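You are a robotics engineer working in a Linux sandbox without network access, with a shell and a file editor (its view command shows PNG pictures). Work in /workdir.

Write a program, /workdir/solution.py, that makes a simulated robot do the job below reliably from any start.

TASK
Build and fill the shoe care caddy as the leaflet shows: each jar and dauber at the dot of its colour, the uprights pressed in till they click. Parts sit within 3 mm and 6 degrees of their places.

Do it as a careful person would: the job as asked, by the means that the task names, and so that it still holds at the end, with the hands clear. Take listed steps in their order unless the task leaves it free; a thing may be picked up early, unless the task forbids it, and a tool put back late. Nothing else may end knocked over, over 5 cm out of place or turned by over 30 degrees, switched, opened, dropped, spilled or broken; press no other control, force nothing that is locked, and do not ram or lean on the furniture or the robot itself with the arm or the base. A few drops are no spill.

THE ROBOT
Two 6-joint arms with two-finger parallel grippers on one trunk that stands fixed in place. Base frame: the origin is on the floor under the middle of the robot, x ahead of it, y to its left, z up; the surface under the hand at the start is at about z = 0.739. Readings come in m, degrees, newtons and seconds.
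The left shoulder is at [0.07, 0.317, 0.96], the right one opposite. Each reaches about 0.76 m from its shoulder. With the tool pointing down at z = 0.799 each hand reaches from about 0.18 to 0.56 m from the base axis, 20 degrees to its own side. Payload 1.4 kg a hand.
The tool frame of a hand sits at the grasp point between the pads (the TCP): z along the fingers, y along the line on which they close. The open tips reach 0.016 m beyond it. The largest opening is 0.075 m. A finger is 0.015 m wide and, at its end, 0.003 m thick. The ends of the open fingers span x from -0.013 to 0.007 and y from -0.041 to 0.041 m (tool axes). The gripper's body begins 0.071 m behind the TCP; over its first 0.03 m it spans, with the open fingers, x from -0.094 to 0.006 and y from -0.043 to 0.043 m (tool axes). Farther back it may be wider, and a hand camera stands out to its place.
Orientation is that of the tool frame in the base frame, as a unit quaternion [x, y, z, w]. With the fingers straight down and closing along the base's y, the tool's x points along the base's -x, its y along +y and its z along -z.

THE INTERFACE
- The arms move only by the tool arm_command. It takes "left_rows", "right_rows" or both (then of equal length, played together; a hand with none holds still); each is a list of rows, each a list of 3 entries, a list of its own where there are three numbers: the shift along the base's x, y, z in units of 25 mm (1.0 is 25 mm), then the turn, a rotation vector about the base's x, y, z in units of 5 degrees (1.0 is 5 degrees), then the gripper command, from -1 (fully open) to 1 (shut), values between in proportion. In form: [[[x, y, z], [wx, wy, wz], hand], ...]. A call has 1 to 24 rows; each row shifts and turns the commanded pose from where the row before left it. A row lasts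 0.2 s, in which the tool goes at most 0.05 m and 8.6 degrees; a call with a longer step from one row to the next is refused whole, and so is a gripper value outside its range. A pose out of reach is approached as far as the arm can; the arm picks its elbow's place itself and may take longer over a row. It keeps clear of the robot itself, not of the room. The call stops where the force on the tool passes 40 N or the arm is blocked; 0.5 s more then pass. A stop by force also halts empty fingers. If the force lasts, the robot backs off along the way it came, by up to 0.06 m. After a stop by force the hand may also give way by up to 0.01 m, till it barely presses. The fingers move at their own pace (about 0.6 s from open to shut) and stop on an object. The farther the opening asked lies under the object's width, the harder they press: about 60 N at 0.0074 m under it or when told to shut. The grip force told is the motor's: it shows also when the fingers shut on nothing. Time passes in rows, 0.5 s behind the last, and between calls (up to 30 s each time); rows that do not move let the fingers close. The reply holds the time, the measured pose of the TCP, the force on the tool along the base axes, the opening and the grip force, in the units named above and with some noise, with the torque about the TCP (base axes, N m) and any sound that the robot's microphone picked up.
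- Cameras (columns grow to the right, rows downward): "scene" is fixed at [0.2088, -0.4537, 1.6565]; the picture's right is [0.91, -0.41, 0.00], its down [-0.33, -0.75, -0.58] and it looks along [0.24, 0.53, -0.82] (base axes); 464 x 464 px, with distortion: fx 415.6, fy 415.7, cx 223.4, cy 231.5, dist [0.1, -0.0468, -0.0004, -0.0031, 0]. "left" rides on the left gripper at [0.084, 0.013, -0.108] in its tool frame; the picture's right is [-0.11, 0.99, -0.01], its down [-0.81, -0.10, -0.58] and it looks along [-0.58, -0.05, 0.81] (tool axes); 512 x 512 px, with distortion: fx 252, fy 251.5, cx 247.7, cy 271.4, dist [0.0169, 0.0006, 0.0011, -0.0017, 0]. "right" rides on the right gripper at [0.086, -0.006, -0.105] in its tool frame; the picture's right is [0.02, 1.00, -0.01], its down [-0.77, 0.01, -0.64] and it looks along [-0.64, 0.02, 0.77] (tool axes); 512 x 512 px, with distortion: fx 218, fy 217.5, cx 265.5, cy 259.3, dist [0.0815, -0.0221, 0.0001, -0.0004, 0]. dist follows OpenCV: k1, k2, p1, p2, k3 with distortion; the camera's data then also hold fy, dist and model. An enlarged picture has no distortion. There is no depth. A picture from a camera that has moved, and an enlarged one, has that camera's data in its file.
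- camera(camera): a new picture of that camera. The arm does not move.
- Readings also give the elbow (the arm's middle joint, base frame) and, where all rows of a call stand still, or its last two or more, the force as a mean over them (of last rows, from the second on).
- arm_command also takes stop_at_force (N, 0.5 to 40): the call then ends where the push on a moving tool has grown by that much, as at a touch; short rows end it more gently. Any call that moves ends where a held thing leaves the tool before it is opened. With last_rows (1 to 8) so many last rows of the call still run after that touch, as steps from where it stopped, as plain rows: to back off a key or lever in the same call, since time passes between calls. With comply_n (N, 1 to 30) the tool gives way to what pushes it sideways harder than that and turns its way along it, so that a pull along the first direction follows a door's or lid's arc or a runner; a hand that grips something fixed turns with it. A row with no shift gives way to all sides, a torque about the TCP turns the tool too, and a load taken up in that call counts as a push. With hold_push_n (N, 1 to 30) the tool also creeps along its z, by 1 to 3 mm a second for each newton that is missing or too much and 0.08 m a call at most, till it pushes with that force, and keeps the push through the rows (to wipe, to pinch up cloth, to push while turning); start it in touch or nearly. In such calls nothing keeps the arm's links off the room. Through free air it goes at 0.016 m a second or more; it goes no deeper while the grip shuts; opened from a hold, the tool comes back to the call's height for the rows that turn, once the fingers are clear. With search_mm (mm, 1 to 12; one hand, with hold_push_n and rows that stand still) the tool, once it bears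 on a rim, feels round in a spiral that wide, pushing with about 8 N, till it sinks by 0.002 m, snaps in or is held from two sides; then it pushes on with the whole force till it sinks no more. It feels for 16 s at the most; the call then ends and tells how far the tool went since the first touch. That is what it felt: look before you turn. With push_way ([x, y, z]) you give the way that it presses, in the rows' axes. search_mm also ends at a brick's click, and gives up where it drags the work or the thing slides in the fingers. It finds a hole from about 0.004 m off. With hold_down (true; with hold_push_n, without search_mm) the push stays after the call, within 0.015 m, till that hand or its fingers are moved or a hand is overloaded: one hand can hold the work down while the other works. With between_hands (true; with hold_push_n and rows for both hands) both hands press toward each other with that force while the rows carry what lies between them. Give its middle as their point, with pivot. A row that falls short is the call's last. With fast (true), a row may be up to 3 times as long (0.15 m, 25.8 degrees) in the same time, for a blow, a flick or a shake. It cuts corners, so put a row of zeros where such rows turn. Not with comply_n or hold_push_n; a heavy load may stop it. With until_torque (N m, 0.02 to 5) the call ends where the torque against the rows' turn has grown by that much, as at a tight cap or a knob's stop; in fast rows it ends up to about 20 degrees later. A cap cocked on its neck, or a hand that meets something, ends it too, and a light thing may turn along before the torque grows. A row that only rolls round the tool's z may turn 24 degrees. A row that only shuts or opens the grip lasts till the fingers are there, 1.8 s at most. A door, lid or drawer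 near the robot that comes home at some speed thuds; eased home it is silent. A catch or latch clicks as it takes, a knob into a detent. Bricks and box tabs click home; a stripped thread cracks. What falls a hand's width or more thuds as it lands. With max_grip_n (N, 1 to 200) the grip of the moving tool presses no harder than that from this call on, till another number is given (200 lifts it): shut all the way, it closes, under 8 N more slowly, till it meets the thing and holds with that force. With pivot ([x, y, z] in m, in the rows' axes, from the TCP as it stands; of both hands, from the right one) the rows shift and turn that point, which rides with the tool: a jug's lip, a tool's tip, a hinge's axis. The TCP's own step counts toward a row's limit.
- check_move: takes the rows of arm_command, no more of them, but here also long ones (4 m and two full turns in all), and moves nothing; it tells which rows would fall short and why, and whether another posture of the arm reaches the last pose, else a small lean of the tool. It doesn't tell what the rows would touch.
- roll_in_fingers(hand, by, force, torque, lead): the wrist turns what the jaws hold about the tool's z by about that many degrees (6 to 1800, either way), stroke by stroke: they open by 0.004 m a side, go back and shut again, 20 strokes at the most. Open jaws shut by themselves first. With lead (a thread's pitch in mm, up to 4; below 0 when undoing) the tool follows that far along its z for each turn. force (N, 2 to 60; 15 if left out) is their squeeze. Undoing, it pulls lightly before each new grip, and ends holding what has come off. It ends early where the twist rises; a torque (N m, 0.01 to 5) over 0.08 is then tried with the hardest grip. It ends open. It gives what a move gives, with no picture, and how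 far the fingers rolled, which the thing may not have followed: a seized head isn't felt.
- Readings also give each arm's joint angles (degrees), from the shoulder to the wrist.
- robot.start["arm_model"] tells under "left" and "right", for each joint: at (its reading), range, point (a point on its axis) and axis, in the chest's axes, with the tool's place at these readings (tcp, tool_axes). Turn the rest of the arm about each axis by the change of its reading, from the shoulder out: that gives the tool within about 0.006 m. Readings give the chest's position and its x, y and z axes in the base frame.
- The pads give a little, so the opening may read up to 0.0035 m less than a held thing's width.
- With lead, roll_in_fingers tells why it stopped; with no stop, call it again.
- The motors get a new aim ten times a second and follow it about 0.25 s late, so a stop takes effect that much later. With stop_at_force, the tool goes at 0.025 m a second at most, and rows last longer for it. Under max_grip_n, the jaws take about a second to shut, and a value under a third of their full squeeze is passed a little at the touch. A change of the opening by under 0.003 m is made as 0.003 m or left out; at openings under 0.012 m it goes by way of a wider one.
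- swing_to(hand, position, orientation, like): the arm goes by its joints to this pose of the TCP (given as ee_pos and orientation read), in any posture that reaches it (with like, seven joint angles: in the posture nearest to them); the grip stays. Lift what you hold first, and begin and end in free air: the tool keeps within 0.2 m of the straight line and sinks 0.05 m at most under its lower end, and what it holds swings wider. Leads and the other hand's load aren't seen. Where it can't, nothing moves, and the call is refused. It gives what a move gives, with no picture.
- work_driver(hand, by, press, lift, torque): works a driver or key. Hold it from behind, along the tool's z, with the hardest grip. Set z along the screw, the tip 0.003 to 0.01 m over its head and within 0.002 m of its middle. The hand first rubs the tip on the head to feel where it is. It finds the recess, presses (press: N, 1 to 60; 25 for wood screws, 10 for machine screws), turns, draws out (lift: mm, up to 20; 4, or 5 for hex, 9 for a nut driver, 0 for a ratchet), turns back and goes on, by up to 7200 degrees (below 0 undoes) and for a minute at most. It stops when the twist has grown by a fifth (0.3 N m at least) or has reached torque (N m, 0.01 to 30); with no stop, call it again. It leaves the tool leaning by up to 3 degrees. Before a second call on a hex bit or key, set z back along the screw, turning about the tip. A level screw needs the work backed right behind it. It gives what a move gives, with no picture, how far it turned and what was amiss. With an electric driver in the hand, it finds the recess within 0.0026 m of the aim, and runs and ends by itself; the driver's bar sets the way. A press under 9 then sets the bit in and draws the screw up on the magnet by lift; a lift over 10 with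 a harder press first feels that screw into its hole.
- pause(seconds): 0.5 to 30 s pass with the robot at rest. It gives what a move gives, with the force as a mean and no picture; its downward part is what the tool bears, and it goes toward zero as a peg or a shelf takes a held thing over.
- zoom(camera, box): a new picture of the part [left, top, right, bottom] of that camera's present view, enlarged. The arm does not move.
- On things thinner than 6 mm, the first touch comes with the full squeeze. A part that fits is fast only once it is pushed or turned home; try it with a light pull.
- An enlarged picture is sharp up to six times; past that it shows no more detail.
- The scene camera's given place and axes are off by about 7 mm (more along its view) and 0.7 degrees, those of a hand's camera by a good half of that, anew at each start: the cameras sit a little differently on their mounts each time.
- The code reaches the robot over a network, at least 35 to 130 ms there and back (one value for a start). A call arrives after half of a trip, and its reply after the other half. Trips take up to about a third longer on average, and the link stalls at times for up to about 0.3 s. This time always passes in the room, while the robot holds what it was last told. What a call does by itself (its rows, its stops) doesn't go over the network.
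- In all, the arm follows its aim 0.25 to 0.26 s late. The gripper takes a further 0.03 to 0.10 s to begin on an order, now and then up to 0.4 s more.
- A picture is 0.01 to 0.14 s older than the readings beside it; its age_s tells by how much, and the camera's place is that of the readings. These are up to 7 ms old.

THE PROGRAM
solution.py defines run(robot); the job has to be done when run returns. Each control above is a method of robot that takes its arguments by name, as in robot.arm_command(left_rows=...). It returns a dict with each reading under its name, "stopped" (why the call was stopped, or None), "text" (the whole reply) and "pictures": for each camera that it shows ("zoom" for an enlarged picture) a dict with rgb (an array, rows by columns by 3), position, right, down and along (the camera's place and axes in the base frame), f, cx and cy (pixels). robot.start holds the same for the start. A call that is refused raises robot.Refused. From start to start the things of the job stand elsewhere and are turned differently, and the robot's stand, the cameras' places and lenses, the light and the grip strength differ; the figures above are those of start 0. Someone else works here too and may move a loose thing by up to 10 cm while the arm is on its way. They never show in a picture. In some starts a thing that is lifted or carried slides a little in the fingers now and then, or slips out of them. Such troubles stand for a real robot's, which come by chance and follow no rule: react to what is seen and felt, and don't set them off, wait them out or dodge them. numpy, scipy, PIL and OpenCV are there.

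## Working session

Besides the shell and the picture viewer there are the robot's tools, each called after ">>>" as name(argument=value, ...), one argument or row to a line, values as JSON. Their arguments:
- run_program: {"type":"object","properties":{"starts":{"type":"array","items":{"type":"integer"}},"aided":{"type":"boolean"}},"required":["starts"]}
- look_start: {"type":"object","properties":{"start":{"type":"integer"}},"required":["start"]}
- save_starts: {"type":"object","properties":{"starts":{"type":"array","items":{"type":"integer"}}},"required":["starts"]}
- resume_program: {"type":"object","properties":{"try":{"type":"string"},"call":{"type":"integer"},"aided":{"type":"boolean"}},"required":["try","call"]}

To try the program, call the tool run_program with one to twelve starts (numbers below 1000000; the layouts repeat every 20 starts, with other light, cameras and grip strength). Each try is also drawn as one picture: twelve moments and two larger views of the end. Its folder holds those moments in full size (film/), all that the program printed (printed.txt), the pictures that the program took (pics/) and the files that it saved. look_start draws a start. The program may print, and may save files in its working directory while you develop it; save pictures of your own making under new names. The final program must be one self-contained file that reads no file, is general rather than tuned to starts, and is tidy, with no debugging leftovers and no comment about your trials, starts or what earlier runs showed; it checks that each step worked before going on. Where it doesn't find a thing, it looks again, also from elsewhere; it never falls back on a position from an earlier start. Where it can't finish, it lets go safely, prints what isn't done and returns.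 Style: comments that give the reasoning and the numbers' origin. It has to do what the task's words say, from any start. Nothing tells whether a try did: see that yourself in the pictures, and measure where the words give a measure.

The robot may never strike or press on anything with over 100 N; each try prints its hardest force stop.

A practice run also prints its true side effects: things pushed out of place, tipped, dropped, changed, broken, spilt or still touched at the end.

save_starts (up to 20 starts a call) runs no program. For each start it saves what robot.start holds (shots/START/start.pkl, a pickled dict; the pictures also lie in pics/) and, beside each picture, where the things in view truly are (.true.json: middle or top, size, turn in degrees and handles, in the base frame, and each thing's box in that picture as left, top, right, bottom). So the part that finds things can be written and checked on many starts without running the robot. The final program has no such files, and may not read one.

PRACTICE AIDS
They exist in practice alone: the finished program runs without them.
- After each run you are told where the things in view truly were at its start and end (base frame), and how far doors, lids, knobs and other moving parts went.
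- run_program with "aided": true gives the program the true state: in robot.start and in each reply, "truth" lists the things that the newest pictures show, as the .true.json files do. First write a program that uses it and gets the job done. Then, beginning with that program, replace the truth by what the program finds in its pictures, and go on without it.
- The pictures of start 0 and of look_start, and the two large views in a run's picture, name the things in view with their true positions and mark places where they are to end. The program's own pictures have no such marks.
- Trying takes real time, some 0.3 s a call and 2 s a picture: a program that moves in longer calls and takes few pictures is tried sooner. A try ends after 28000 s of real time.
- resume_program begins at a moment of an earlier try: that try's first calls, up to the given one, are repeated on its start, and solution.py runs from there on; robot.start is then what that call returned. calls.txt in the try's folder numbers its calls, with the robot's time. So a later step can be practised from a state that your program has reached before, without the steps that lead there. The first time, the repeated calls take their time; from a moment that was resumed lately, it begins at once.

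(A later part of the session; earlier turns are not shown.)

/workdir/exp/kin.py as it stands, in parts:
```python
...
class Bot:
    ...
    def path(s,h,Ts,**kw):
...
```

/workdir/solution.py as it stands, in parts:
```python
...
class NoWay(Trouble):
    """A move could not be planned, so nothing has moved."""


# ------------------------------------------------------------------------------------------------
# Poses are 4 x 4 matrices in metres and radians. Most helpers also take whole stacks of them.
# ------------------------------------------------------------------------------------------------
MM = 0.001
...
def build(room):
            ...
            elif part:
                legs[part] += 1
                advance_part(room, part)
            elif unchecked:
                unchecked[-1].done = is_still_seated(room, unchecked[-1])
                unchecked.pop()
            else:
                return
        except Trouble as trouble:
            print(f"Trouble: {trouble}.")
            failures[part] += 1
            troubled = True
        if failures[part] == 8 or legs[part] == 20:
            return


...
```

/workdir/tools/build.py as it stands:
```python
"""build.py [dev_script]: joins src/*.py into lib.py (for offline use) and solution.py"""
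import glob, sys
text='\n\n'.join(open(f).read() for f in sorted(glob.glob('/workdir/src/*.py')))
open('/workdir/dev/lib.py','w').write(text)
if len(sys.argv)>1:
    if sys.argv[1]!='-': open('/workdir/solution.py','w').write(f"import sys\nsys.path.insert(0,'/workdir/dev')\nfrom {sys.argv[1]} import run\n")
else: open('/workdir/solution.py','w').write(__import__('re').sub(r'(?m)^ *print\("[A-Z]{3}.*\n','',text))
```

```bash
cd /workdir && cat src/30_vision.py src/50_room.py
```

```text
# ------------------------------------------------------------------------------------------------
# Pictures, and the fit of shapes to the edges in them.
# ------------------------------------------------------------------------------------------------
CAMERA_SPREAD = spread(1.2, 0.25)       # of a hand camera's pose once the arm is calibrated


class View:
    """An enlarged picture from a hand's camera; enlarged pictures are free of distortion."""

    def __init__(self, picture, arm):
        self.rgb = cv2.GaussianBlur(np.asarray(picture["rgb"], np.uint8), (0, 0), 0.8)
        self.size = len(self.rgb)
        self.focal = picture["f"]
        self.centre = np.array([picture["cx"], picture["cy"]])
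        self.stated_pose = stated_camera(picture)
        self.arm = arm
        self.postures = [(each, each.joints, each.width) for each in (arm, arm.other)]
        self.labels = {}
        self.relocate()

    def relocate(self):
        """Works out, by the present calibration, where the camera and both arms were."""
        self.pose = self.arm.true_camera(self.postures[0][1], self.stated_pose)
        self.balls = np.vstack([arm.balls(joints, width) for arm, joints, width in self.postures])

    def pixels(self, points):
        """Where points given in the camera's frame show."""
        return points[..., :2] / np.maximum(points[..., 2:], MM) * self.focal + self.centre

    def frames(self, pixels):
        return ((pixels > 4) & (pixels < self.size - 5)).all(-1)

    def colours(self, pixels):
        where = np.asarray(pixels, np.float32).reshape(len(pixels), -1, 2)
        found = cv2.remap(self.rgb, where, None, cv2.INTER_LINEAR, borderMode=cv2.BORDER_REPLICATE)
        return found.reshape(pixels.shape[:-1] + (3,)).astype(np.float32)

    def colours_at(self, points):
        return self.colours(self.pixels(apply(inverse(self.pose), points)))

    def on_level(self, pixels, height):
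        """Where the rays through these pixels meet a level plane."""
        rays = np.c_[(pixels - self.centre) / self.focal, np.ones(len(pixels))] @ self.pose[:3, :3].T
        return self.pose[:3, 3] + rays * (height - self.pose[Z, 3]) / np.minimum(rays[:, 2:], -0.05)

    def shows(self, points, things=()):
        """Which points of the room are in the picture and behind neither an arm nor a thing."""
        shown = self.frames(self.pixels(apply(inverse(self.pose), points)))
        shown[shown] = in_sight(self.pose[:3, 3], points[shown], self.balls, things)
        return shown

    def edges_across(self, pixels, normals, reach):
        """The four strongest edges within reach of each pixel along its normal: offset, weight."""
        steps = np.arange(-reach - 2, reach + 3)
        line = pixels[:, None] + steps[:, None] * normals[:, None]
        aside = (normals[:, ::-1] * (-1.5, 1.5))[:, None]
        profile = sum(self.colours(line + side * aside) for side in (-1, 0, 1)) / 3
        slope = length(profile[:, 2:] - profile[:, :-2])
        before, here, after = slope[:, :-2], slope[:, 1:-1], slope[:, 2:]
        contrast = here * ((here > before) & (here >= after)) / (length(profile[:, 2:-2]) + 40)
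        offsets = steps[2:-2] + (before - after) / np.minimum(2 * (before + after) - 4 * here, -1e-6)
        best = np.argsort(-contrast, axis=1)[:, :4]
        # Grain and noise stay near 2 % contrast; an edge between two faces has 10 % or more.
        weights = np.clip((np.take_along_axis(contrast, best, 1) - 0.02) / 0.08, 0, 1)
        return np.take_along_axis(offsets, best, 1), weights


def slopes_of(rgb):
    """Contrast across the columns and across the rows, in per cent; the filter gives 48 for a step of 1."""
    logs = np.log(rgb + np.float32(8))
    return np.array([cv2.Sobel(logs, -1, *order, ksize=5) for order in ((1, 0), (0, 1))]) * 100 / 48


def edges_of(slopes):
    """Which pixels lie on an edge with 4 % contrast, and 8 % somewhere along it, and their normals."""
    edges = cv2.Canny(*(50 * slopes).astype(np.int16), 50 * 4, 50 * 8, L2gradient=True) > 0
    slopes = slopes[:, edges]
    strongest = np.hypot(*slopes).argmax(1)
    return edges, unit(slopes[:, np.arange(len(strongest)), strongest].T)


def stated_camera(picture):
    pose = shift(picture["position"])
    axes = np.array([picture["right"], picture["down"], picture["along"]]).T
    pose[:3, :3] = Rotation.from_matrix(axes).as_matrix()
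    return pose


def in_sight(eye, points, balls, things=()):
    """Which points have a free line to the eye. 3 mm on each ball close the gaps between them."""
    rays, centres = unit(points - eye), balls[:, :3] - eye
    along = rays @ centres.T
    passes = length(centres) ** 2 - along ** 2 > (balls[:, 3] + 3 * MM) ** 2
    # The balls of the camera's own housing and stalk lie at the eye, out of its view.
    aside = (along < 0) | (along > length(points - eye)[:, None]) | (length(centres) < 0.05)
    free = (passes | aside).all(1)
    for thing in things:
        centre = thing.middle - eye
        near = free & (length(np.cross(rays, centre)) < thing.shape.radius)
        if near.any():
            local = inverse(thing.pose)
            free[near] = ~thing.shape.crossed(place(local, eye), apply(local, points[near]),
                                              0.7 * MM).any(1)
    return free


class Link:
    """An uncertain pose. Its spread is given in the frame of the pivot, which it turns about."""

    def __init__(self, pose, sigma, pivot=None):
        self.pivot = pose if pivot is None else pivot
        self.rest = inverse(self.pivot) @ pose
        self.sigma = sigma
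        self.change = np.zeros(6)

    @property
    def pose(self):
        return self.pivot @ nudge(self.change) @ self.rest


class Sight:
    """The edges of a shape that a view shows.

    camera is the view's own link and chain leads from the room to the shape, so one fit can join
    both cameras, the box and a part that hangs on one camera's hand.
    """

    def __init__(self, view, shape, camera, chain, hiding=(), floor=None):
        self.view, self.camera, self.chain = view, camera, chain
        to_camera = self.frames()[0]
        index = shape.edges_seen_from(inverse(to_camera)[:3, 3])
        # Keep a point every few pixels, so that far and foreshortened edges count for less.
        ends = [view.pixels(apply(to_camera, shape.points[index] + side * shape.steps[index]))
                for side in (-0.5, 0.5)]
        drawn = np.cumsum(length(ends[1] - ends[0]) * view.frames(ends[0]) * view.frames(ends[1]))
        index = index[np.diff(drawn // max(3.0, drawn.max(initial=0) / 600), prepend=0) > 0]
        shown = view.shows(apply(view.pose @ to_camera, shape.points[index]), hiding)
        if floor is not None:
            shown &= apply(camera.pose @ to_camera, shape.points[index])[:, Z] > floor
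        self.points, self.steps = shape.points[index[shown]], shape.steps[index[shown]]
        self.found = np.zeros(len(self.points))

    def frames(self):
        """The shape's frame and each link's pivot, as the camera has them."""
        frame = inverse(self.camera.pose)
        pivots = [(self.camera, -1, frame @ self.camera.pivot @ shift(self.camera.change[:3]))]
        for link in self.chain:
            pivots.append((link, 1, frame @ link.pivot @ shift(link.change[:3])))
            frame = frame @ link.pose
        return frame, pivots

    def search(self, tolerance):
        """Looks for edges on both sides of where the links now put the shape's."""
        frame = self.frames()[0]
        points = apply(frame, self.points)
        pixels = self.view.pixels(points)
        ahead = self.view.pixels(apply(frame, self.points + 0.1 * self.steps))
        self.normals = unit(ahead - pixels)[:, ::-1] * (1, -1)
        self.per_metre = self.view.focal / max(np.median(points[:, Z]), 0.05)
        self.window = max(tolerance * self.per_metre, 0.7)
        offsets, self.weights = self.view.edges_across(pixels, self.normals,
                                                       int(2.5 * self.window) + 1)
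        self.targets = (pixels * self.normals).sum(1)[:, None] + offsets

    def equations(self, links):
        """Weighted misses of the edge points, and how they change with the links."""
        frame, pivots = self.frames()
        points = apply(frame, self.points)
        misses = self.targets - (self.view.pixels(points) * self.normals).sum(1)[:, None]
        belief = self.weights * np.exp(-0.5 * (misses / self.window) ** 2)
        total = belief.sum(1)
        self.found = np.minimum(1.3 * total / (total + 0.3), 1)
        depth = np.maximum(points[:, 2:], MM)
        inward = -(self.normals * points[:, :2]).sum(1, keepdims=True) / depth
        slope = np.c_[self.normals, inward] * self.view.focal / depth
        rows = np.zeros((len(points), len(links), 6))
        for link, sign, pivot in pivots:
            lever = np.cross(points - pivot[:3, 3], slope)
            rows[:, links.index(link)] += sign * np.c_[slope @ pivot[:3, :3], lever @ pivot[:3, :3]]
        # Neighbouring points share the model's error, so each counts as good to only about 1 mm.
        weight = np.sqrt(self.found / (2 + (MM * self.per_metre) ** 2 + (2 * self.window) ** 2))
        return (rows.reshape(len(points), -1) * weight[:, None],
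                (belief * misses).sum(1) / (total + 1e-9) * weight)


def fit(sights, tolerance, finest=0.3 * MM):
    """Moves the links till the edges match, narrowing the search. Returns the information matrix."""
    links = list(dict.fromkeys(link for s in sights for link in (s.camera, *s.chain)))
    sigma = np.concatenate([link.sigma for link in links])
    sights = [sight for sight in sights if len(sight.points)]
    rounds = int(np.ceil(np.log(tolerance / finest) / np.log(1.7))) + 1
    for window in np.geomspace(tolerance, finest, rounds):
        for sight in sights:
            sight.search(window)
        for _ in range(3):
            information = np.diag(sigma ** -2.0)
            pull = -np.concatenate([link.change for link in links]) / sigma ** 2
            for sight in sights:
                rows, misses = sight.equations(links)
                information += rows.T @ rows
                pull += rows.T @ misses
            for link, step in zip(links, np.linalg.solve(information, pull).reshape(-1, 6)):
                link.change = link.change + step
    return information


def rarity(steps):
    """Any straight strip has a plank's long edges, so the edges of a rarer direction count for more."""
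    ways = np.abs(steps).argmax(1)
    weights = (np.bincount(ways)[ways] + 20.0) ** -0.8
    return weights / weights.sum()


def match(sights):
    """The share of the expected edge points that the last fit found; a few points prove nothing."""
    found = np.concatenate([sight.found for sight in sights])
    return found @ rarity(np.vstack([sight.steps for sight in sights])) * min(len(found) / 30, 1)


def best_of(tries, link, links, fit_once, enough=0.95):
    """Repeats a fit with one link started at random. Keeps the best one and returns its match.

    A thin part's two edges look alike, so a single fit may settle on the wrong one.
    """
    start, results = [each.change for each in links], []
    while len(results) < tries and not any(quality > enough for quality, _ in results):
        for each, change in zip(links, start):
            each.change = change
        if results:
            link.change = link.change + RANDOM.normal(size=6) * link.sigma
        results.append((fit_once(), [each.change for each in links]))
    quality, best = max(results, key=lambda result: result[0])
    for each, change in zip(links, best):
        each.change = change
    return quality
# ------------------------------------------------------------------------------------------------
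# What is known of the room, and how the arms get through it.
# ------------------------------------------------------------------------------------------------
CELL = 2 * MM                               # of the maps of the table
MAP_ORIGIN = np.array([-0.05, -0.85])       # the maps cover what the arms reach ahead of the robot
MAP_CELLS = (480, 850)
TALLEST = 0.19                              # an upright in its stand, and 25 mm to spare
ARMS_APART = 22 * MM                        # the robot refuses to bring them within 16 mm
PARKED = (10, -23, 2, 72, 0, 0)             # hand drawn in, so high that the other arm passes under it
# Free of walls before anything is seen: the robot's own stand and the space between its hands.
FREE_AT_FIRST = np.array([(x, side * y) for side in (-1, 1)
                          for x, y in ((-0.25, 0.44), (0.16, 0.44), (0.36, 0.36), (0.54, 0.2))])


class Thing:
    def __init__(self, name, shape, pose=None):
        self.name, self.shape, self.pose = name, shape, pose

    @property
    def middle(self):
        return place(self.pose, self.shape.middle)

    @property
    def corners(self):
        return apply(self.pose, self.shape.corners)

    def distance(self, points):
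        return self.shape.distances(apply(inverse(self.pose), points)).min(-1)


class Part(Thing):
    """A part of the kit. Once it is in the box, it moves with the box."""

    def __init__(self, kind, colour=None, goal=None):
        self.box = None
        super().__init__(f"{colour} {kind.name}" if colour else kind.name, kind.shape)
        self.kind, self.colour = kind, colour
        self.goal = goal            # its place in the box's frame
        self.racked = False         # standing in its rack
        self.askew = False          # not level on the table, so it may be tilted in any way
        self.lost_at = None         # its last pose before it went missing
        self.refuted = []           # the places where it seemed to be and was not
        self.mates = []             # the parts that it goes onto or into
        self.done = False
        self.click_force = 0        # the push at which an upright's catch took
        self.in_hand = None         # its pose in the tool's frame while it is held

    @property
    def pose(self):
        return self.box.pose @ self.local if self.box else self.local

    @pose.setter
    def pose(self, pose):
        self.local = inverse(self.box.pose) @ pose if self.box else pose

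    def tie_to(self, box):
        self.box, self.pose = box, self.pose

    def lose(self, last_pose):
        self.box, self.pose, self.done, self.lost_at = None, None, False, last_pose


def cells_at(points):
    """Indices into the maps of the table."""
    index = np.clip(np.rint((points[..., :2] - MAP_ORIGIN) / CELL), 0, np.array(MAP_CELLS) - 1)
    return tuple(np.moveaxis(index.astype(int), -1, 0))


def fill_cells(cells, points, value):
    """Fills the outline of the points on a map."""
    outline = np.rint((points[:, 1::-1] - MAP_ORIGIN[::-1]) / CELL).astype(np.int32)
    cv2.fillConvexPoly(cells, cv2.convexHull(outline), value)


def line_through(start, end):
    """An edge of an outline that runs anticlockwise: its outward normal and its offset."""
    outward = unit(end - start)[::-1] * (1, -1)
    return np.r_[outward, -start @ outward]


def beyond(edges, points):
    """How far each point is outside a convex outline on the table; negative inside."""
    return (points[..., :2] @ edges[:, :2].T + edges[:, 2]).max(-1)


def gap_between(balls, others):
    """The narrowest gap between each set of balls and one other set."""
    centres = balls[..., :3].astype(np.float32)
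    squares = ((centres ** 2).sum(-1)[..., None] + (others[:, :3] ** 2).sum(-1).astype(np.float32)
               - 2 * centres @ others[:, :3].T.astype(np.float32))
    return ((np.sqrt(np.maximum(squares, 0)) - others[:, 3].astype(np.float32)).min(-1)
            - balls[..., 3]).min(-1)


def gap_to_things(balls, things, plenty=0.05):
    """The narrowest gap between each set of balls and the things, if it is less than plenty."""
    gaps = np.full(balls.shape[:-1], plenty)
    for thing in things:
        near = length(balls[..., :3] - thing.middle) - balls[..., 3] < thing.shape.radius + plenty
        near &= balls[..., Z] - balls[..., 3] < thing.corners[:, Z].max() + plenty
        gaps[near] = np.minimum(gaps[near], thing.distance(balls[near][:, :3]) - balls[near][:, 3])
    return gaps.min(-1)


class Room:
    def __init__(self, robot):
        self.catches = Catches()
        self.arms = left, right = Arm(robot, "left", self.catches), Arm(robot, "right", self.catches)
        left.other, right.other = right, left
        self.table = 0.739          # as the robot's description has it, till it is measured
        self.scale = 1.0
        self.box = Thing("box", box_shape(self.scale))
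        self.parts = []
        self.walls = self.table_edges = ConvexHull(FREE_AT_FIRST).equations
        self.sides = []                                 # each fit of a wall: its match and its ends
        self.clutter = np.full(MAP_CELLS, TALLEST)      # heights of what is not a part of the kit
        self.racks = np.zeros(MAP_CELLS)                # heights of the racks that parts stood in
        self.bare = np.zeros(MAP_CELLS, bool)           # where the table is known to be empty
        # The robot's platform, its column, its mast and the feet of its arms, from pictures of the robot.
        self.stand = Thing("stand", Shape(1, blocks([
            (-90, 158, -433, 433, 800, 862), (-90, 90, -90, 90, 600, 800), (-75, 30, -45, 45, 862, 1700),
            (5, 125, 235, 365, 862, 990), (5, 125, -365, -235, 862, 990)])), np.eye(4))

    def things(self, but=()):
        """The box and the parts that rest at a known place."""
        held = [arm.held for arm in self.arms]
        return [thing for thing in [self.box, *self.parts]
                if thing.pose is not None and thing not in held and thing not in but]

    def obstacles(self, but=()):
        """All that stands in the way of a look or a load."""
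        return [*self.things(but), self.stand]

    def gap_to_room(self, balls, small=8 * MM):
        """Gap to the table, the walls and the clutter.

        Fingertips work right beside the parts, closer than the clutter is mapped, so low clutter
        does not count for their small balls, and they may graze the table. Nor do the 3 mm count by
        which the walls are put too near.
        """
        clutter, fine = self.clutter[cells_at(balls)], balls[..., 3] < small
        above = balls[..., Z] - self.table - clutter * (~fine | (clutter > 0.07)) + 2 * MM * fine
        return (np.minimum(above, 3 * MM * fine - beyond(self.walls, balls)) - balls[..., 3]).min(-1)

    def gaps(self, arm, joints, width, other=None, but=()):
        """The gaps round the arm in each posture: to the room, to the things and to the robot itself.

        other is the other arm's balls, if it will not stay where it is.
        """
        balls = arm.balls(joints, width)
        hand, upper_arm = balls[..., :HAND_COUNT, :], balls[..., HAND_COUNT:HAND_COUNT + 5, :]
        if other is None:
            other = arm.other.present_balls()
        camera = hand[..., -1:, :]
        folded = (length(camera[..., :3] - upper_arm[..., :3]) - camera[..., 3] - upper_arm[..., 3])
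        # The robot keeps the hand, where it believes that to be, 16 mm off its stand. The links are
        # flat, so their balls may reach 20 mm into it.
        believed = carry_balls(arm.stated(joints), arm.hand_balls(0)[FINGER_COUNT // 2:])
        itself = np.minimum.reduce([gap_between(balls, other) - ARMS_APART, folded.min(-1) - 15 * MM,
                                    gap_to_things(believed, [self.stand], 0.09) - 16 * MM,
                                    gap_to_things(hand, [self.stand], 0.09) - 8 * MM,
                                    gap_to_things(balls[..., HAND_COUNT + 3:, :], [self.stand]) + 20 * MM])
        return np.array([self.gap_to_room(balls), gap_to_things(balls, self.things(but)), itself])

    def clearance(self, arm, joints, width, other=None, but=()):
        """The narrowest of the gaps."""
        return self.gaps(arm, joints, width, other, but).min(0)

    def gaps_with_load(self, arm, joints):
        gaps = self.gaps(arm, joints, arm.width if arm.held else max(arm.width, arm.opening))
        if arm.held:
            load = arm.load_balls(joints)
            gaps = np.minimum(gaps, [self.gap_to_room(load, 0), gap_to_things(load, self.obstacles()),
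                                     gap_between(load, arm.other.present_balls())])
        return gaps

    def route(self, arm, goal):
        """Postures that lead to the goal: straight if that is clear, else by way of others."""
        ends = np.array([arm.joints, goal])
        at_ends = self.gaps_with_load(arm, ends) - 2 * MM
        # A tight end excuses a tight way there, but one overlap does not excuse another.
        at_ends = np.maximum(at_ends.min(0), np.minimum(at_ends, 0))
        tools = arm.frames(ends)[-1]

        def is_clear(postures, caution=1.0):
            steps = joint_steps(postures, 2.5 * DEG)
            away = length(arm.frames(steps)[-1][:, None, :3, 3] - tools[:, :3, 3])
            # The arm trails its aim and cuts corners: 18 mm, less only where it sets out or arrives.
            needed = np.minimum((at_ends[:, None] + 0.1 * away).min(-1), 18 * MM)
            return (self.gaps_with_load(arm, steps) > needed - (1 - caution) * np.abs(needed)).all()

        if is_clear(ends):
            return [goal]
        # A detour rises from both ends, draws in by leaning the upper arm back, and strays at random.
        for caution, wildness in itertools.product((1, 0.6), np.linspace(0.1, 1.5, 200)):
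            rise, draw_in = RANDOM.uniform(0, min(1, 3 * wildness), (2, 3, 1))
            turns = (draw_in * (0, -25, 8, 10, 0, 0)
                     + RANDOM.normal(size=(3, 6)) * wildness * np.array([[4], [15], [4]]))
            detour = np.linspace(*arm.joints_for(shift(0.14 * rise[:2] * UP) @ tools), 3) + turns * DEG
            detour = np.clip(detour, JOINT_LOW + 4 * DEG, JOINT_HIGH - 4 * DEG)
            if is_clear([arm.joints, *detour, goal], caution):
                return [*detour, goal]
        raise NoWay(f"there is no clear way for the {arm.name} arm")

    def travel(self, arm, goal):
        if np.abs(goal - arm.joints).max() > 1.5 * DEG:
            arm.sweep(self.route(arm, goal))

    def travel_to_best(self, arm, postures, worth):
        """Goes to the posture of most worth that there is a way to."""
        for goal in postures[np.argsort(-worth / (1 + 3 * arm.shunned(postures)))[:6]]:
            with contextlib.suppress(NoWay):
                return self.travel(arm, goal)
        raise NoWay(f"there is no place for the {arm.name} hand to look from")

    def park(self, arm):
        try:
            self.travel(arm, arm.mirrored(PARKED))
        except NoWay:
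            for each in (arm.other, arm):
                self.travel(each, each.mirrored(PARKED))

    def park_both(self):
        """An arm that the robot stops short of the other one is free once that one has gone."""
        with contextlib.suppress(Trouble):
            self.park(self.arms[0])
        for arm in self.arms[::-1]:
            self.park(arm)

    def free_arms(self):
        return [arm for arm in self.arms if not arm.held]
```

```bash
cd /workdir && cat > tmp/e.py <<'E'
import sys; sys.path.insert(0,'tools'); from ed import *
sub('00','''    """A move could not be planned, so nothing has moved."""
''','''    """A move could not be planned, so nothing has moved."""


# The libraries raise their own errors when a picture leaves a fit or a search nothing to work on.
FAILURES = (Trouble, ValueError, cv2.error)
''')
sub('80','''        except Trouble as trouble:
            print(f"Trouble: {trouble}.")
            failures''','''        except FAILURES as trouble:
            print(f"Trouble: {trouble}.")
            failures''')
sub('80','''        except Trouble as trouble:
            print(f"Trouble: {trouble}.")
    for step''','''        except FAILURES as trouble:
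            print(f"Trouble: {trouble}.")
    for step''')
sub('80','''        with contextlib.suppress(Trouble):
            if arm.held or step''','''        with contextlib.suppress(*FAILURES):
            if arm.held or step''')
E
python tmp/e.py && python tools/build.py && python -c "import solution" && head -c 1500 runs/044_start87/printed.txt; echo ----; head -5 runs/044_start87/calls.txt | cut -c1-200; df -h /workdir | tail -1; du -sh runs; md5sum solution.py
```

```text
----
1 0.8 s arm_command
2 2.0 s arm_command
3 4.6 s arm_command
4 7.4 s arm_command
5 11.6 s arm_command
/dev/vda        252G   17G   65G  21% /
16G	runs
a1133ae6ecc66bb39fa169ccc97d7297  solution.py
```

>>> run_program(
  starts=[95,96,97,98,99,100,101,102,105,109],
)

```text
start 95: the program ran to its end; ended at 1554 s after 1089 calls; force stops 0; side effects: none; picture: runs/045_start95/film.png
truly, at the start (base frame, m): caddy box middle [0.305, -0.015, 0.749], turned 75.0 degrees; long divider middle [0.425, -0.281, 0.75], turned -90.0 degrees; short divider middle [0.344, -0.281, 0.75], turned 180.0 degrees; short divider middle [0.384, -0.281, 0.75], turned 180.0 degrees; shine brush middle [0.652, -0.437, 0.754], turned -6.0 degrees; handle bar middle [0.577, -0.087, 0.739], turned -129.0 degrees; black cream jar middle [0.375, 0.354, 0.754], turned -54.0 degrees; black cream dauber middle [0.45, 0.26, 0.786], turned 16.0 degrees; brown cream jar middle [0.653, 0.25, 0.754], turned 174.0 degrees; brown cream dauber middle [0.433, 0.207, 0.786], turned -17.0 degrees; red cream jar middle [0.745, 0.349, 0.754], turned -111.0 degrees; red cream dauber middle [0.467, 0.313, 0.786], turned -61.0 degrees; peg middle [0.573, -0.264, 0.743], turned -73.0 degrees; peg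 middle [0.586, -0.308, 0.743], turned -73.0 degrees; upright middle [0.527, 0.283, 0.812], turned 72.0 degrees; upright middle [0.499, 0.196, 0.812], turned 72.0 degrees
truly, at the end (base frame, m): caddy box middle [0.358, -0.001, 0.749], turned 33.0 degrees; long divider middle [0.362, -0.008, 0.753], turned -147.0 degrees; short divider middle [0.407, -0.014, 0.753], turned 33.0 degrees; short divider middle [0.35, -0.051, 0.753], turned 33.0 degrees; shine brush middle [0.344, 0.021, 0.762], turned 33.0 degrees; handle bar middle [0.363, -0.007, 0.864], turned -147.0 degrees; black cream jar middle [0.325, -0.072, 0.762], turned -50.0 degrees; black cream dauber middle [0.263, 0.02, 0.789], turned -134.0 degrees; brown cream jar middle [0.381, -0.036, 0.762], turned -167.0 degrees; brown cream dauber middle [0.32, 0.057, 0.789], turned 151.0 degrees; red cream jar middle [0.439, 0.002, 0.762], turned -138.0 degrees; red cream dauber middle [0.378, 0.095, 0.789], turned -118.0 degrees; peg middle [0.263, -0.081, 0.877], turned 33.0 degrees; peg middle [0.469, 0.054, 0.877], turned 29.0 degrees; upright middle [0.26, -0.075, 0.815], turned 33.0 degrees; upright middle [0.465, 0.06, 0.815], turned 33.0 degrees
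The caddy is built and filled.

start 96: the program ran to its end; ended at 1750 s after 1201 calls; force stops 0; side effects: none; picture: runs/045_start96/film.png
truly, at the start (base frame, m): caddy box middle [0.447, -0.04, 0.753], turned 170.0 degrees; long divider middle [0.417, -0.296, 0.749], turned -102.0 degrees; short divider middle [0.31, -0.271, 0.754], turned 172.0 degrees; short divider middle [0.351, -0.277, 0.754], turned 172.0 degrees; shine brush middle [0.346, -0.48, 0.757], turned -20.0 degrees; handle bar middle [0.641, 0.014, 0.742], turned 80.0 degrees; black cream jar middle [0.464, 0.345, 0.757], turned -105.0 degrees; black cream dauber middle [0.497, 0.236, 0.79], turned -73.0 degrees; brown cream jar middle [0.682, 0.308, 0.757], turned 111.0 degrees; brown cream dauber middle [0.466, 0.188, 0.79], turned -24.0 degrees; red cream jar middle [0.772, 0.239, 0.757], turned -126.0 degrees; red cream dauber middle [0.434, 0.141, 0.79], turned -13.0 degrees; peg middle [0.691, -0.331, 0.746], turned -118.0 degrees; peg middle [0.667, -0.376, 0.746], turned -118.0 degrees; upright middle [0.547, 0.19, 0.817], turned 56.0 degrees; upright middle [0.496, 0.112, 0.817], turned 56.0 degrees
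truly, at the end (base frame, m): caddy box middle [0.381, -0.04, 0.753], turned 171.0 degrees; long divider middle [0.383, -0.031, 0.757], turned 171.0 degrees; short divider middle [0.421, -0.007, 0.757], turned 171.0 degrees; short divider middle [0.352, 0.004, 0.757], turned 171.0 degrees; shine brush middle [0.378, -0.066, 0.766], turned -9.0 degrees; handle bar middle [0.382, -0.031, 0.87], turned -9.0 degrees; black cream jar middle [0.457, -0.009, 0.766], turned -144.0 degrees; black cream dauber middle [0.439, -0.12, 0.793], turned -83.0 degrees; brown cream jar middle [0.388, 0.003, 0.766], turned 57.0 degrees; brown cream dauber middle [0.37, -0.11, 0.793], turned -168.0 degrees; red cream jar middle [0.318, 0.014, 0.766], turned -165.0 degrees; red cream dauber middle [0.301, -0.099, 0.793], turned 113.0 degrees; peg middle [0.507, -0.043, 0.883], turned 175.0 degrees; peg middle [0.259, -0.005, 0.883], turned 170.0 degrees; upright middle [0.506, -0.051, 0.82], turned -9.0 degrees; upright middle [0.258, -0.012, 0.82], turned -9.0 degrees
The caddy is built and filled.

start 97: the program ran to its end; ended at 2252 s after 1489 calls; force stops 0; side effects: none; picture: runs/045_start97/film.png
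truly, at the start (base frame, m): caddy box middle [0.318, 0.213, 0.753], turned -44.0 degrees; long divider middle [0.581, 0.07, 0.754], turned -61.0 degrees; short divider middle [0.512, 0.033, 0.754], turned -151.0 degrees; short divider middle [0.547, 0.051, 0.754], turned -151.0 degrees; shine brush middle [0.695, -0.032, 0.757], turned 35.0 degrees; handle bar middle [0.589, 0.32, 0.743], turned -34.0 degrees; black cream jar middle [0.361, 0.689, 0.757], turned -127.0 degrees; black cream dauber middle [0.231, 0.579, 0.788], turned -28.0 degrees; brown cream jar middle [0.112, 0.512, 0.757], turned 85.0 degrees; brown cream dauber middle [0.238, 0.471, 0.788], turned 41.0 degrees; red cream jar middle [0.158, 0.616, 0.757], turned -40.0 degrees; red cream dauber middle [0.235, 0.525, 0.788], turned -88.0 degrees; peg middle [0.614, 0.199, 0.747], turned -57.0 degrees; peg middle [0.641, 0.158, 0.747], turned -57.0 degrees; upright middle [0.296, 0.573, 0.813], turned 94.0 degrees; upright middle [0.301, 0.485, 0.813], turned 96.0 degrees
truly, at the end (base frame, m): caddy box middle [0.409, 0.166, 0.753], turned -129.0 degrees; long divider middle [0.404, 0.171, 0.756], turned 51.0 degrees; short divider middle [0.402, 0.214, 0.756], turned -129.0 degrees; short divider middle [0.36, 0.163, 0.756], turned -129.0 degrees; shine brush middle [0.429, 0.151, 0.765], turned 51.0 degrees; handle bar middle [0.403, 0.171, 0.864], turned 51.0 degrees; black cream jar middle [0.42, 0.242, 0.765], turned 119.0 degrees; black cream dauber middle [0.503, 0.175, 0.791], turned 83.0 degrees; brown cream jar middle [0.378, 0.192, 0.765], turned -59.0 degrees; brown cream dauber middle [0.461, 0.124, 0.791], turned -102.0 degrees; red cream jar middle [0.337, 0.14, 0.765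], turned -79.0 degrees; red cream dauber middle [0.419, 0.072, 0.791], turned 8.0 degrees; peg middle [0.472, 0.268, 0.876], turned -126.0 degrees; peg middle [0.324, 0.083, 0.876], turned -130.0 degrees; upright middle [0.478, 0.263, 0.817], turned 51.0 degrees; upright middle [0.328, 0.079, 0.816], turned 51.0 degrees
Trouble: the box is not where it was.
Trouble: something holds the left hand back.
Trouble: the peg is not where it was.
Trouble: something holds the left hand back.
Trouble: something holds the left hand back.
The caddy is built and filled.

start 98: the program ran to its end; ended at 1543 s after 1141 calls; force stops 0; side effects: none; picture: runs/045_start98/film.png
truly, at the start (base frame, m): caddy box middle [0.375, 0.054, 0.749], turned 106.0 degrees; long divider middle [0.56, -0.173, 0.75], turned -78.0 degrees; short divider middle [0.48, -0.189, 0.75], turned -168.0 degrees; short divider middle [0.52, -0.181, 0.75], turned 11.0 degrees; shine brush middle [0.523, -0.368, 0.753], turned -8.0 degrees; handle bar middle [0.545, 0.151, 0.739], turned 94.0 degrees; black cream jar middle [0.686, 0.425, 0.753], turned 14.0 degrees; black cream dauber middle [0.334, 0.309, 0.785], turned 179.0 degrees; brown cream jar middle [0.418, 0.494, 0.753], turned -17.0 degrees; brown cream dauber middle [0.348, 0.255, 0.785], turned 128.0 degrees; red cream jar middle [0.516, 0.484, 0.753], turned -33.0 degrees; red cream dauber middle [0.319, 0.363, 0.785], turned 6.0 degrees; peg middle [0.663, -0.115, 0.742], turned -92.0 degrees; peg middle [0.661, -0.165, 0.742], turned -92.0 degrees; upright middle [0.386, 0.37, 0.812], turned 105.0 degrees; upright middle [0.41, 0.282, 0.812], turned 105.0 degrees
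truly, at the end (base frame, m): caddy box middle [0.331, 0.033, 0.749], turned 7.0 degrees; long divider middle [0.332, 0.025, 0.753], turned 7.0 degrees; short divider middle [0.301, -0.008, 0.753], turned 7.0 degrees; short divider middle [0.37, 0.0, 0.753], turned 7.0 degrees; shine brush middle [0.329, 0.058, 0.761], turned 7.0 degrees; handle bar middle [0.332, 0.025, 0.864], turned -173.0 degrees; black cream jar middle [0.268, -0.018, 0.761], turned -130.0 degrees; black cream dauber middle [0.254, 0.093, 0.788], turned -174.0 degrees; brown cream jar middle [0.335, -0.008, 0.761], turned -160.0 degrees; brown cream dauber middle [0.323, 0.102, 0.788], turned -74.0 degrees; red cream jar middle [0.404, -0.001, 0.761], turned 19.0 degrees; red cream dauber middle [0.39, 0.11, 0.788], turned -47.0 degrees; peg middle [0.211, 0.002, 0.876], turned 6.0 degrees; peg middle [0.455, 0.033, 0.876], turned 5.0 degrees; upright middle [0.454, 0.04, 0.815], turned 7.0 degrees; upright middle [0.21, 0.01, 0.815], turned 7.0 degrees
The caddy is built and filled.

start 99: the program ran to its end; ended at 2046 s after 1271 calls; force stops 0; side effects: none; picture: runs/045_start99/film.png
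truly, at the start (base frame, m): caddy box middle [0.38, 0.238, 0.76], turned 9.0 degrees; long divider middle [0.396, -0.048, 0.761], turned -80.0 degrees; short divider middle [0.314, -0.062, 0.761], turned -170.0 degrees; short divider middle [0.355, -0.055, 0.761], turned -171.0 degrees; shine brush middle [0.363, -0.229, 0.764], turned 22.0 degrees; handle bar middle [0.599, 0.386, 0.749], turned -87.0 degrees; black cream jar middle [0.433, 0.633, 0.764], turned 27.0 degrees; black cream dauber middle [0.355, 0.48, 0.797], turned 70.0 degrees; brown cream jar middle [0.522, 0.597, 0.764], turned -11.0 degrees; brown cream dauber middle [0.339, 0.535, 0.797], turned 44.0 degrees; red cream jar middle [0.264, 0.601, 0.764], turned -80.0 degrees; red cream dauber middle [0.371, 0.425, 0.797], turned -60.0 degrees; peg middle [0.516, 0.077, 0.753], turned -86.0 degrees; peg middle [0.52, 0.029, 0.753], turned -86.0 degrees; upright middle [0.407, 0.544, 0.824], turned 106.0 degrees; upright middle [0.433, 0.453, 0.824], turned 106.0 degrees
truly, at the end (base frame, m): caddy box middle [0.353, 0.167, 0.76], turned -155.0 degrees; long divider middle [0.349, 0.175, 0.764], turned 25.0 degrees; short divider middle [0.369, 0.217, 0.764], turned -155.0 degrees; short divider middle [0.305, 0.188, 0.764], turned -155.0 degrees; shine brush middle [0.364, 0.143, 0.773], turned 25.0 degrees; handle bar middle [0.349, 0.175, 0.877], turned 25.0 degrees; black cream jar middle [0.399, 0.237, 0.773], turned -8.0 degrees; black cream dauber middle [0.446, 0.132, 0.8], turned -70.0 degrees; brown cream jar middle [0.334, 0.206, 0.773], turned -106.0 degrees; brown cream dauber middle [0.382, 0.102, 0.8], turned 159.0 degrees; red cream jar middle [0.27, 0.176, 0.773], turned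 95.0 degrees; red cream dauber middle [0.318, 0.073, 0.8], turned -110.0 degrees; peg middle [0.46, 0.234, 0.89], turned -154.0 degrees; peg middle [0.232, 0.128, 0.89], turned -155.0 degrees; upright middle [0.464, 0.227, 0.827], turned 25.0 degrees; upright middle [0.235, 0.122, 0.827], turned 24.0 degrees
Trouble: the box is not where it was.
Trouble: the long divider is not where it was.
Trouble: the short divider is not where it was.
The caddy is built and filled.

start 100: the program ran to its end; ended at 1656 s after 1146 calls; force stops 0; side effects: none; picture: runs/045_start100/film.png
truly, at the start (base frame, m): caddy box middle [0.378, 0.208, 0.758], turned -174.0 degrees; long divider middle [0.431, -0.074, 0.759], turned -118.0 degrees; short divider middle [0.348, -0.05, 0.759], turned 152.0 degrees; short divider middle [0.385, -0.069, 0.759], turned 152.0 degrees; shine brush middle [0.682, -0.233, 0.763], turned -178.0 degrees; handle bar middle [0.641, 0.178, 0.747], turned -98.0 degrees; black cream jar middle [0.569, 0.565, 0.763], turned 86.0 degrees; black cream dauber middle [0.406, 0.426, 0.796], turned -102.0 degrees; brown cream jar middle [0.615, 0.459, 0.763], turned -103.0 degrees; brown cream dauber middle [0.407, 0.484, 0.796], turned -92.0 degrees; red cream jar middle [0.282, 0.511, 0.763], turned -123.0 degrees; red cream dauber middle [0.405, 0.368, 0.796], turned 56.0 degrees; peg middle [0.55, 0.019, 0.752], turned -63.0 degrees; peg middle [0.572, -0.024, 0.752], turned -63.0 degrees; upright middle [0.476, 0.472, 0.824], turned -89.0 degrees; upright middle [0.474, 0.377, 0.824], turned -90.0 degrees
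truly, at the end (base frame, m): caddy box middle [0.376, 0.208, 0.758], turned -174.0 degrees; long divider middle [0.375, 0.217, 0.762], turned -174.0 degrees; short divider middle [0.407, 0.252, 0.762], turned -174.0 degrees; short divider middle [0.336, 0.244, 0.762], turned -174.0 degrees; shine brush middle [0.379, 0.182, 0.771], turned -174.0 degrees; handle bar middle [0.376, 0.216, 0.878], turned 6.0 degrees; black cream jar middle [0.443, 0.259, 0.771], turned 122.0 degrees; black cream dauber middle [0.455, 0.144, 0.799], turned 129.0 degrees; brown cream jar middle [0.372, 0.253, 0.771], turned -68.0 degrees; brown cream dauber middle [0.384, 0.137, 0.799], turned 34.0 degrees; red cream jar middle [0.301, 0.243, 0.771], turned 137.0 degrees; red cream dauber middle [0.313, 0.129, 0.799], turned -163.0 degrees; peg middle [0.501, 0.237, 0.891], turned -172.0 degrees; peg middle [0.247, 0.21, 0.891], turned -174.0 degrees; upright middle [0.503, 0.23, 0.827], turned -174.0 degrees; upright middle [0.248, 0.203, 0.827], turned -174.0 degrees
The caddy is built and filled.

start 101: the program ran to its end; ended at 1661 s after 1217 calls; force stops 0; side effects: none; picture: runs/045_start101/film.png
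truly, at the start (base frame, m): caddy box middle [0.427, 0.195, 0.759], turned -11.0 degrees; long divider middle [0.418, -0.138, 0.76], turned -128.0 degrees; short divider middle [0.355, -0.089, 0.76], turned 142.0 degrees; short divider middle [0.387, -0.114, 0.76], turned -39.0 degrees; shine brush middle [0.38, -0.285, 0.763], turned 9.0 degrees; handle bar middle [0.626, 0.277, 0.749], turned 81.0 degrees; black cream jar middle [0.558, 0.591, 0.763], turned -75.0 degrees; black cream dauber middle [0.453, 0.395, 0.795], turned -53.0 degrees; brown cream jar middle [0.61, 0.493, 0.763], turned -37.0 degrees; brown cream dauber middle [0.436, 0.446, 0.795], turned -169.0 degrees; red cream jar middle [0.364, 0.578, 0.763], turned -92.0 degrees; red cream dauber middle [0.469, 0.343, 0.795], turned -106.0 degrees; peg middle [0.635, -0.059, 0.753], turned -86.0 degrees; peg middle [0.639, -0.108, 0.753], turned -86.0 degrees; upright middle [0.5, 0.457, 0.82], turned 108.0 degrees; upright middle [0.527, 0.372, 0.82], turned -73.0 degrees
truly, at the end (base frame, m): caddy box middle [0.326, 0.067, 0.759], turned 35.0 degrees; long divider middle [0.33, 0.059, 0.763], turned -145.0 degrees; short divider middle [0.32, 0.017, 0.763], turned 35.0 degrees; short divider middle [0.374, 0.054, 0.763], turned 35.0 degrees; shine brush middle [0.312, 0.087, 0.771], turned 35.0 degrees; handle bar middle [0.33, 0.06, 0.871], turned 35.0 degrees; black cream jar middle [0.294, -0.006, 0.771], turned 139.0 degrees; black cream dauber middle [0.233, 0.083, 0.798], turned -21.0 degrees; brown cream jar middle [0.349, 0.033, 0.771], turned -137.0 degrees; brown cream dauber middle [0.288, 0.121, 0.798], turned 120.0 degrees; red cream jar middle [0.405, 0.071, 0.771],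 turned -161.0 degrees; red cream dauber middle [0.343, 0.16, 0.798], turned 48.0 degrees; peg middle [0.236, -0.013, 0.883], turned 34.0 degrees; peg middle [0.433, 0.122, 0.883], turned 33.0 degrees; upright middle [0.429, 0.128, 0.823], turned 35.0 degrees; upright middle [0.232, -0.008, 0.823], turned -145.0 degrees
The caddy is built and filled.

start 102: the program ran to its end; ended at 1887 s after 1262 calls; force stops 0; side effects: none; picture: runs/045_start102/film.png
truly, at the start (base frame, m): caddy box middle [0.398, -0.025, 0.749], turned -39.0 degrees; long divider middle [0.384, -0.28, 0.75], turned -133.0 degrees; short divider middle [0.325, -0.223, 0.75], turned 137.0 degrees; short divider middle [0.355, -0.252, 0.75], turned 137.0 degrees; shine brush middle [0.702, -0.375, 0.754], turned -109.0 degrees; handle bar middle [0.601, -0.061, 0.739], turned -94.0 degrees; black cream jar middle [0.383, 0.399, 0.754], turned -88.0 degrees; black cream dauber middle [0.535, 0.312, 0.786], turned 132.0 degrees; brown cream jar middle [0.769, 0.323, 0.754], turned -99.0 degrees; brown cream dauber middle [0.52, 0.257, 0.786], turned 61.0 degrees; red cream jar middle [0.527, 0.41, 0.754], turned 26.0 degrees; red cream dauber middle [0.504, 0.203, 0.786], turned -38.0 degrees; peg middle [0.524, -0.255, 0.743], turned -107.0 degrees; peg middle [0.508, -0.307, 0.743], turned -107.0 degrees; upright middle [0.597, 0.283, 0.812], turned 74.0 degrees; upright middle [0.571, 0.195, 0.812], turned 74.0 degrees
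truly, at the end (base frame, m): caddy box middle [0.349, -0.01, 0.749], turned 43.0 degrees; long divider middle [0.354, -0.016, 0.753], turned -137.0 degrees; short divider middle [0.349, -0.062, 0.753], turned 42.0 degrees; short divider middle [0.4, -0.015, 0.753], turned 43.0 degrees; shine brush middle [0.331, 0.007, 0.762], turned -137.0 degrees; handle bar middle [0.354, -0.016, 0.865], turned -137.0 degrees; black cream jar middle [0.325, -0.087, 0.762], turned 30.0 degrees; black cream dauber middle [0.25, -0.006, 0.789], turned 55.0 degrees; brown cream jar middle [0.377, -0.042, 0.762], turned -86.0 degrees; brown cream dauber middle [0.301, 0.041, 0.789], turned -77.0 degrees; red cream jar middle [0.429, 0.006, 0.762], turned -141.0 degrees; red cream dauber middle [0.352, 0.087, 0.789], turned 141.0 degrees; peg middle [0.268, -0.105, 0.878], turned 43.0 degrees; peg middle [0.45, 0.062, 0.878], turned 41.0 degrees; upright middle [0.445, 0.068, 0.816], turned 43.0 degrees; upright middle [0.263, -0.1, 0.816], turned 43.0 degrees
Trouble: the black jar does not sit in its place.
The caddy is built and filled.

start 105: the program ran to its end; ended at 1511 s after 1081 calls; force stops 0; side effects: none; picture: runs/045_start105/film.png
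truly, at the start (base frame, m): caddy box middle [0.354, 0.017, 0.755], turned 103.0 degrees; long divider middle [0.508, -0.224, 0.756], turned -100.0 degrees; short divider middle [0.432, -0.212, 0.756], turned 170.0 degrees; short divider middle [0.47, -0.218, 0.756], turned 170.0 degrees; shine brush middle [0.603, -0.363, 0.76], turned 25.0 degrees; handle bar middle [0.613, -0.035, 0.746], turned -106.0 degrees; black cream jar middle [0.576, 0.35, 0.76], turned -151.0 degrees; black cream dauber middle [0.457, 0.274, 0.79], turned -90.0 degrees; brown cream jar middle [0.44, 0.462, 0.76], turned 17.0 degrees; brown cream dauber middle [0.444, 0.325, 0.79], turned -109.0 degrees; red cream jar middle [0.248, 0.389, 0.76], turned 67.0 degrees; red cream dauber middle [0.431, 0.375, 0.79], turned -40.0 degrees; peg middle [0.698, -0.161, 0.75], turned -103.0 degrees; peg middle [0.687, -0.21, 0.75], turned -103.0 degrees; upright middle [0.494, 0.382, 0.814], turned 104.0 degrees; upright middle [0.515, 0.298, 0.814], turned 104.0 degrees
truly, at the end (base frame, m): caddy box middle [0.372, 0.004, 0.755], turned 29.0 degrees; long divider middle [0.376, -0.003, 0.759], turned -151.0 degrees; short divider middle [0.361, -0.043, 0.759], turned 29.0 degrees; short divider middle [0.417, -0.011, 0.759], turned 29.0 degrees; shine brush middle [0.361, 0.025, 0.767], turned 29.0 degrees; handle bar middle [0.376, -0.003, 0.863], turned -151.0 degrees; black cream jar middle [0.335, -0.062, 0.767], turned 162.0 degrees; black cream dauber middle [0.285, 0.029, 0.793], turned 59.0 degrees; brown cream jar middle [0.392, -0.031, 0.767], turned -75.0 degrees; brown cream dauber middle [0.341, 0.06, 0.793], turned 25.0 degrees; red cream jar middle [0.447, 0.001, 0.767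], turned 20.0 degrees; red cream dauber middle [0.397, 0.091, 0.793], turned -102.0 degrees; peg middle [0.278, -0.063, 0.876], turned 29.0 degrees; peg middle [0.481, 0.047, 0.875], turned 29.0 degrees; upright middle [0.275, -0.059, 0.818], turned 29.0 degrees; upright middle [0.477, 0.053, 0.818], turned 30.0 degrees
The caddy is built and filled.

start 109: the program ran to its end; ended at 1989 s after 1353 calls; force stops 0; side effects: none; picture: runs/045_start109/film.png
truly, at the start (base frame, m): caddy box middle [0.448, -0.066, 0.753], turned 64.0 degrees; long divider middle [0.391, -0.319, 0.749], turned -80.0 degrees; short divider middle [0.291, -0.336, 0.754], turned -170.0 degrees; short divider middle [0.331, -0.329, 0.754], turned -170.0 degrees; shine brush middle [0.409, -0.479, 0.757], turned 0.0 degrees; handle bar middle [0.638, -0.042, 0.742], turned -112.0 degrees; black cream jar middle [0.732, 0.19, 0.757], turned -19.0 degrees; black cream dauber middle [0.467, 0.155, 0.789], turned 165.0 degrees; brown cream jar middle [0.546, 0.349, 0.757], turned 70.0 degrees; brown cream dauber middle [0.497, 0.203, 0.789], turned -105.0 degrees; red cream jar middle [0.368, 0.306, 0.757], turned 70.0 degrees; red cream dauber middle [0.527, 0.25, 0.789], turned 151.0 degrees; peg middle [0.539, -0.35, 0.747], turned -137.0 degrees; peg middle [0.501, -0.386, 0.747], turned -137.0 degrees; upright middle [0.577, 0.206, 0.816], turned 58.0 degrees; upright middle [0.528, 0.128, 0.816], turned 58.0 degrees
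truly, at the end (base frame, m): caddy box middle [0.358, -0.033, 0.753], turned 31.0 degrees; long divider middle [0.363, -0.04, 0.757], turned 31.0 degrees; short divider middle [0.407, -0.048, 0.757], turned 31.0 degrees; short divider middle [0.348, -0.083, 0.757], turned 31.0 degrees; shine brush middle [0.346, -0.011, 0.765], turned 31.0 degrees; handle bar middle [0.362, -0.04, 0.868], turned -149.0 degrees; black cream jar middle [0.32, -0.104, 0.765], turned -93.0 degrees; black cream dauber middle [0.263, -0.009, 0.792], turned -43.0 degrees; brown cream jar middle [0.38, -0.069, 0.765], turned -3.0 degrees; brown cream dauber middle [0.322, 0.027, 0.792], turned 137.0 degrees; red cream jar middle [0.438, -0.034, 0.765], turned 57.0 degrees; red cream dauber middle [0.381, 0.062, 0.792], turned 107.0 degrees; peg middle [0.471, 0.018, 0.881], turned 30.0 degrees; peg middle [0.259, -0.109, 0.881], turned 31.0 degrees; upright middle [0.256, -0.103, 0.819], turned 31.0 degrees; upright middle [0.468, 0.024, 0.819], turned 31.0 degrees
Trouble: the right arm was stopped: stopped in row 8 (right hand): the held thing left the tool; the commanded pose is now the measured one.
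The caddy is built and filled.
```

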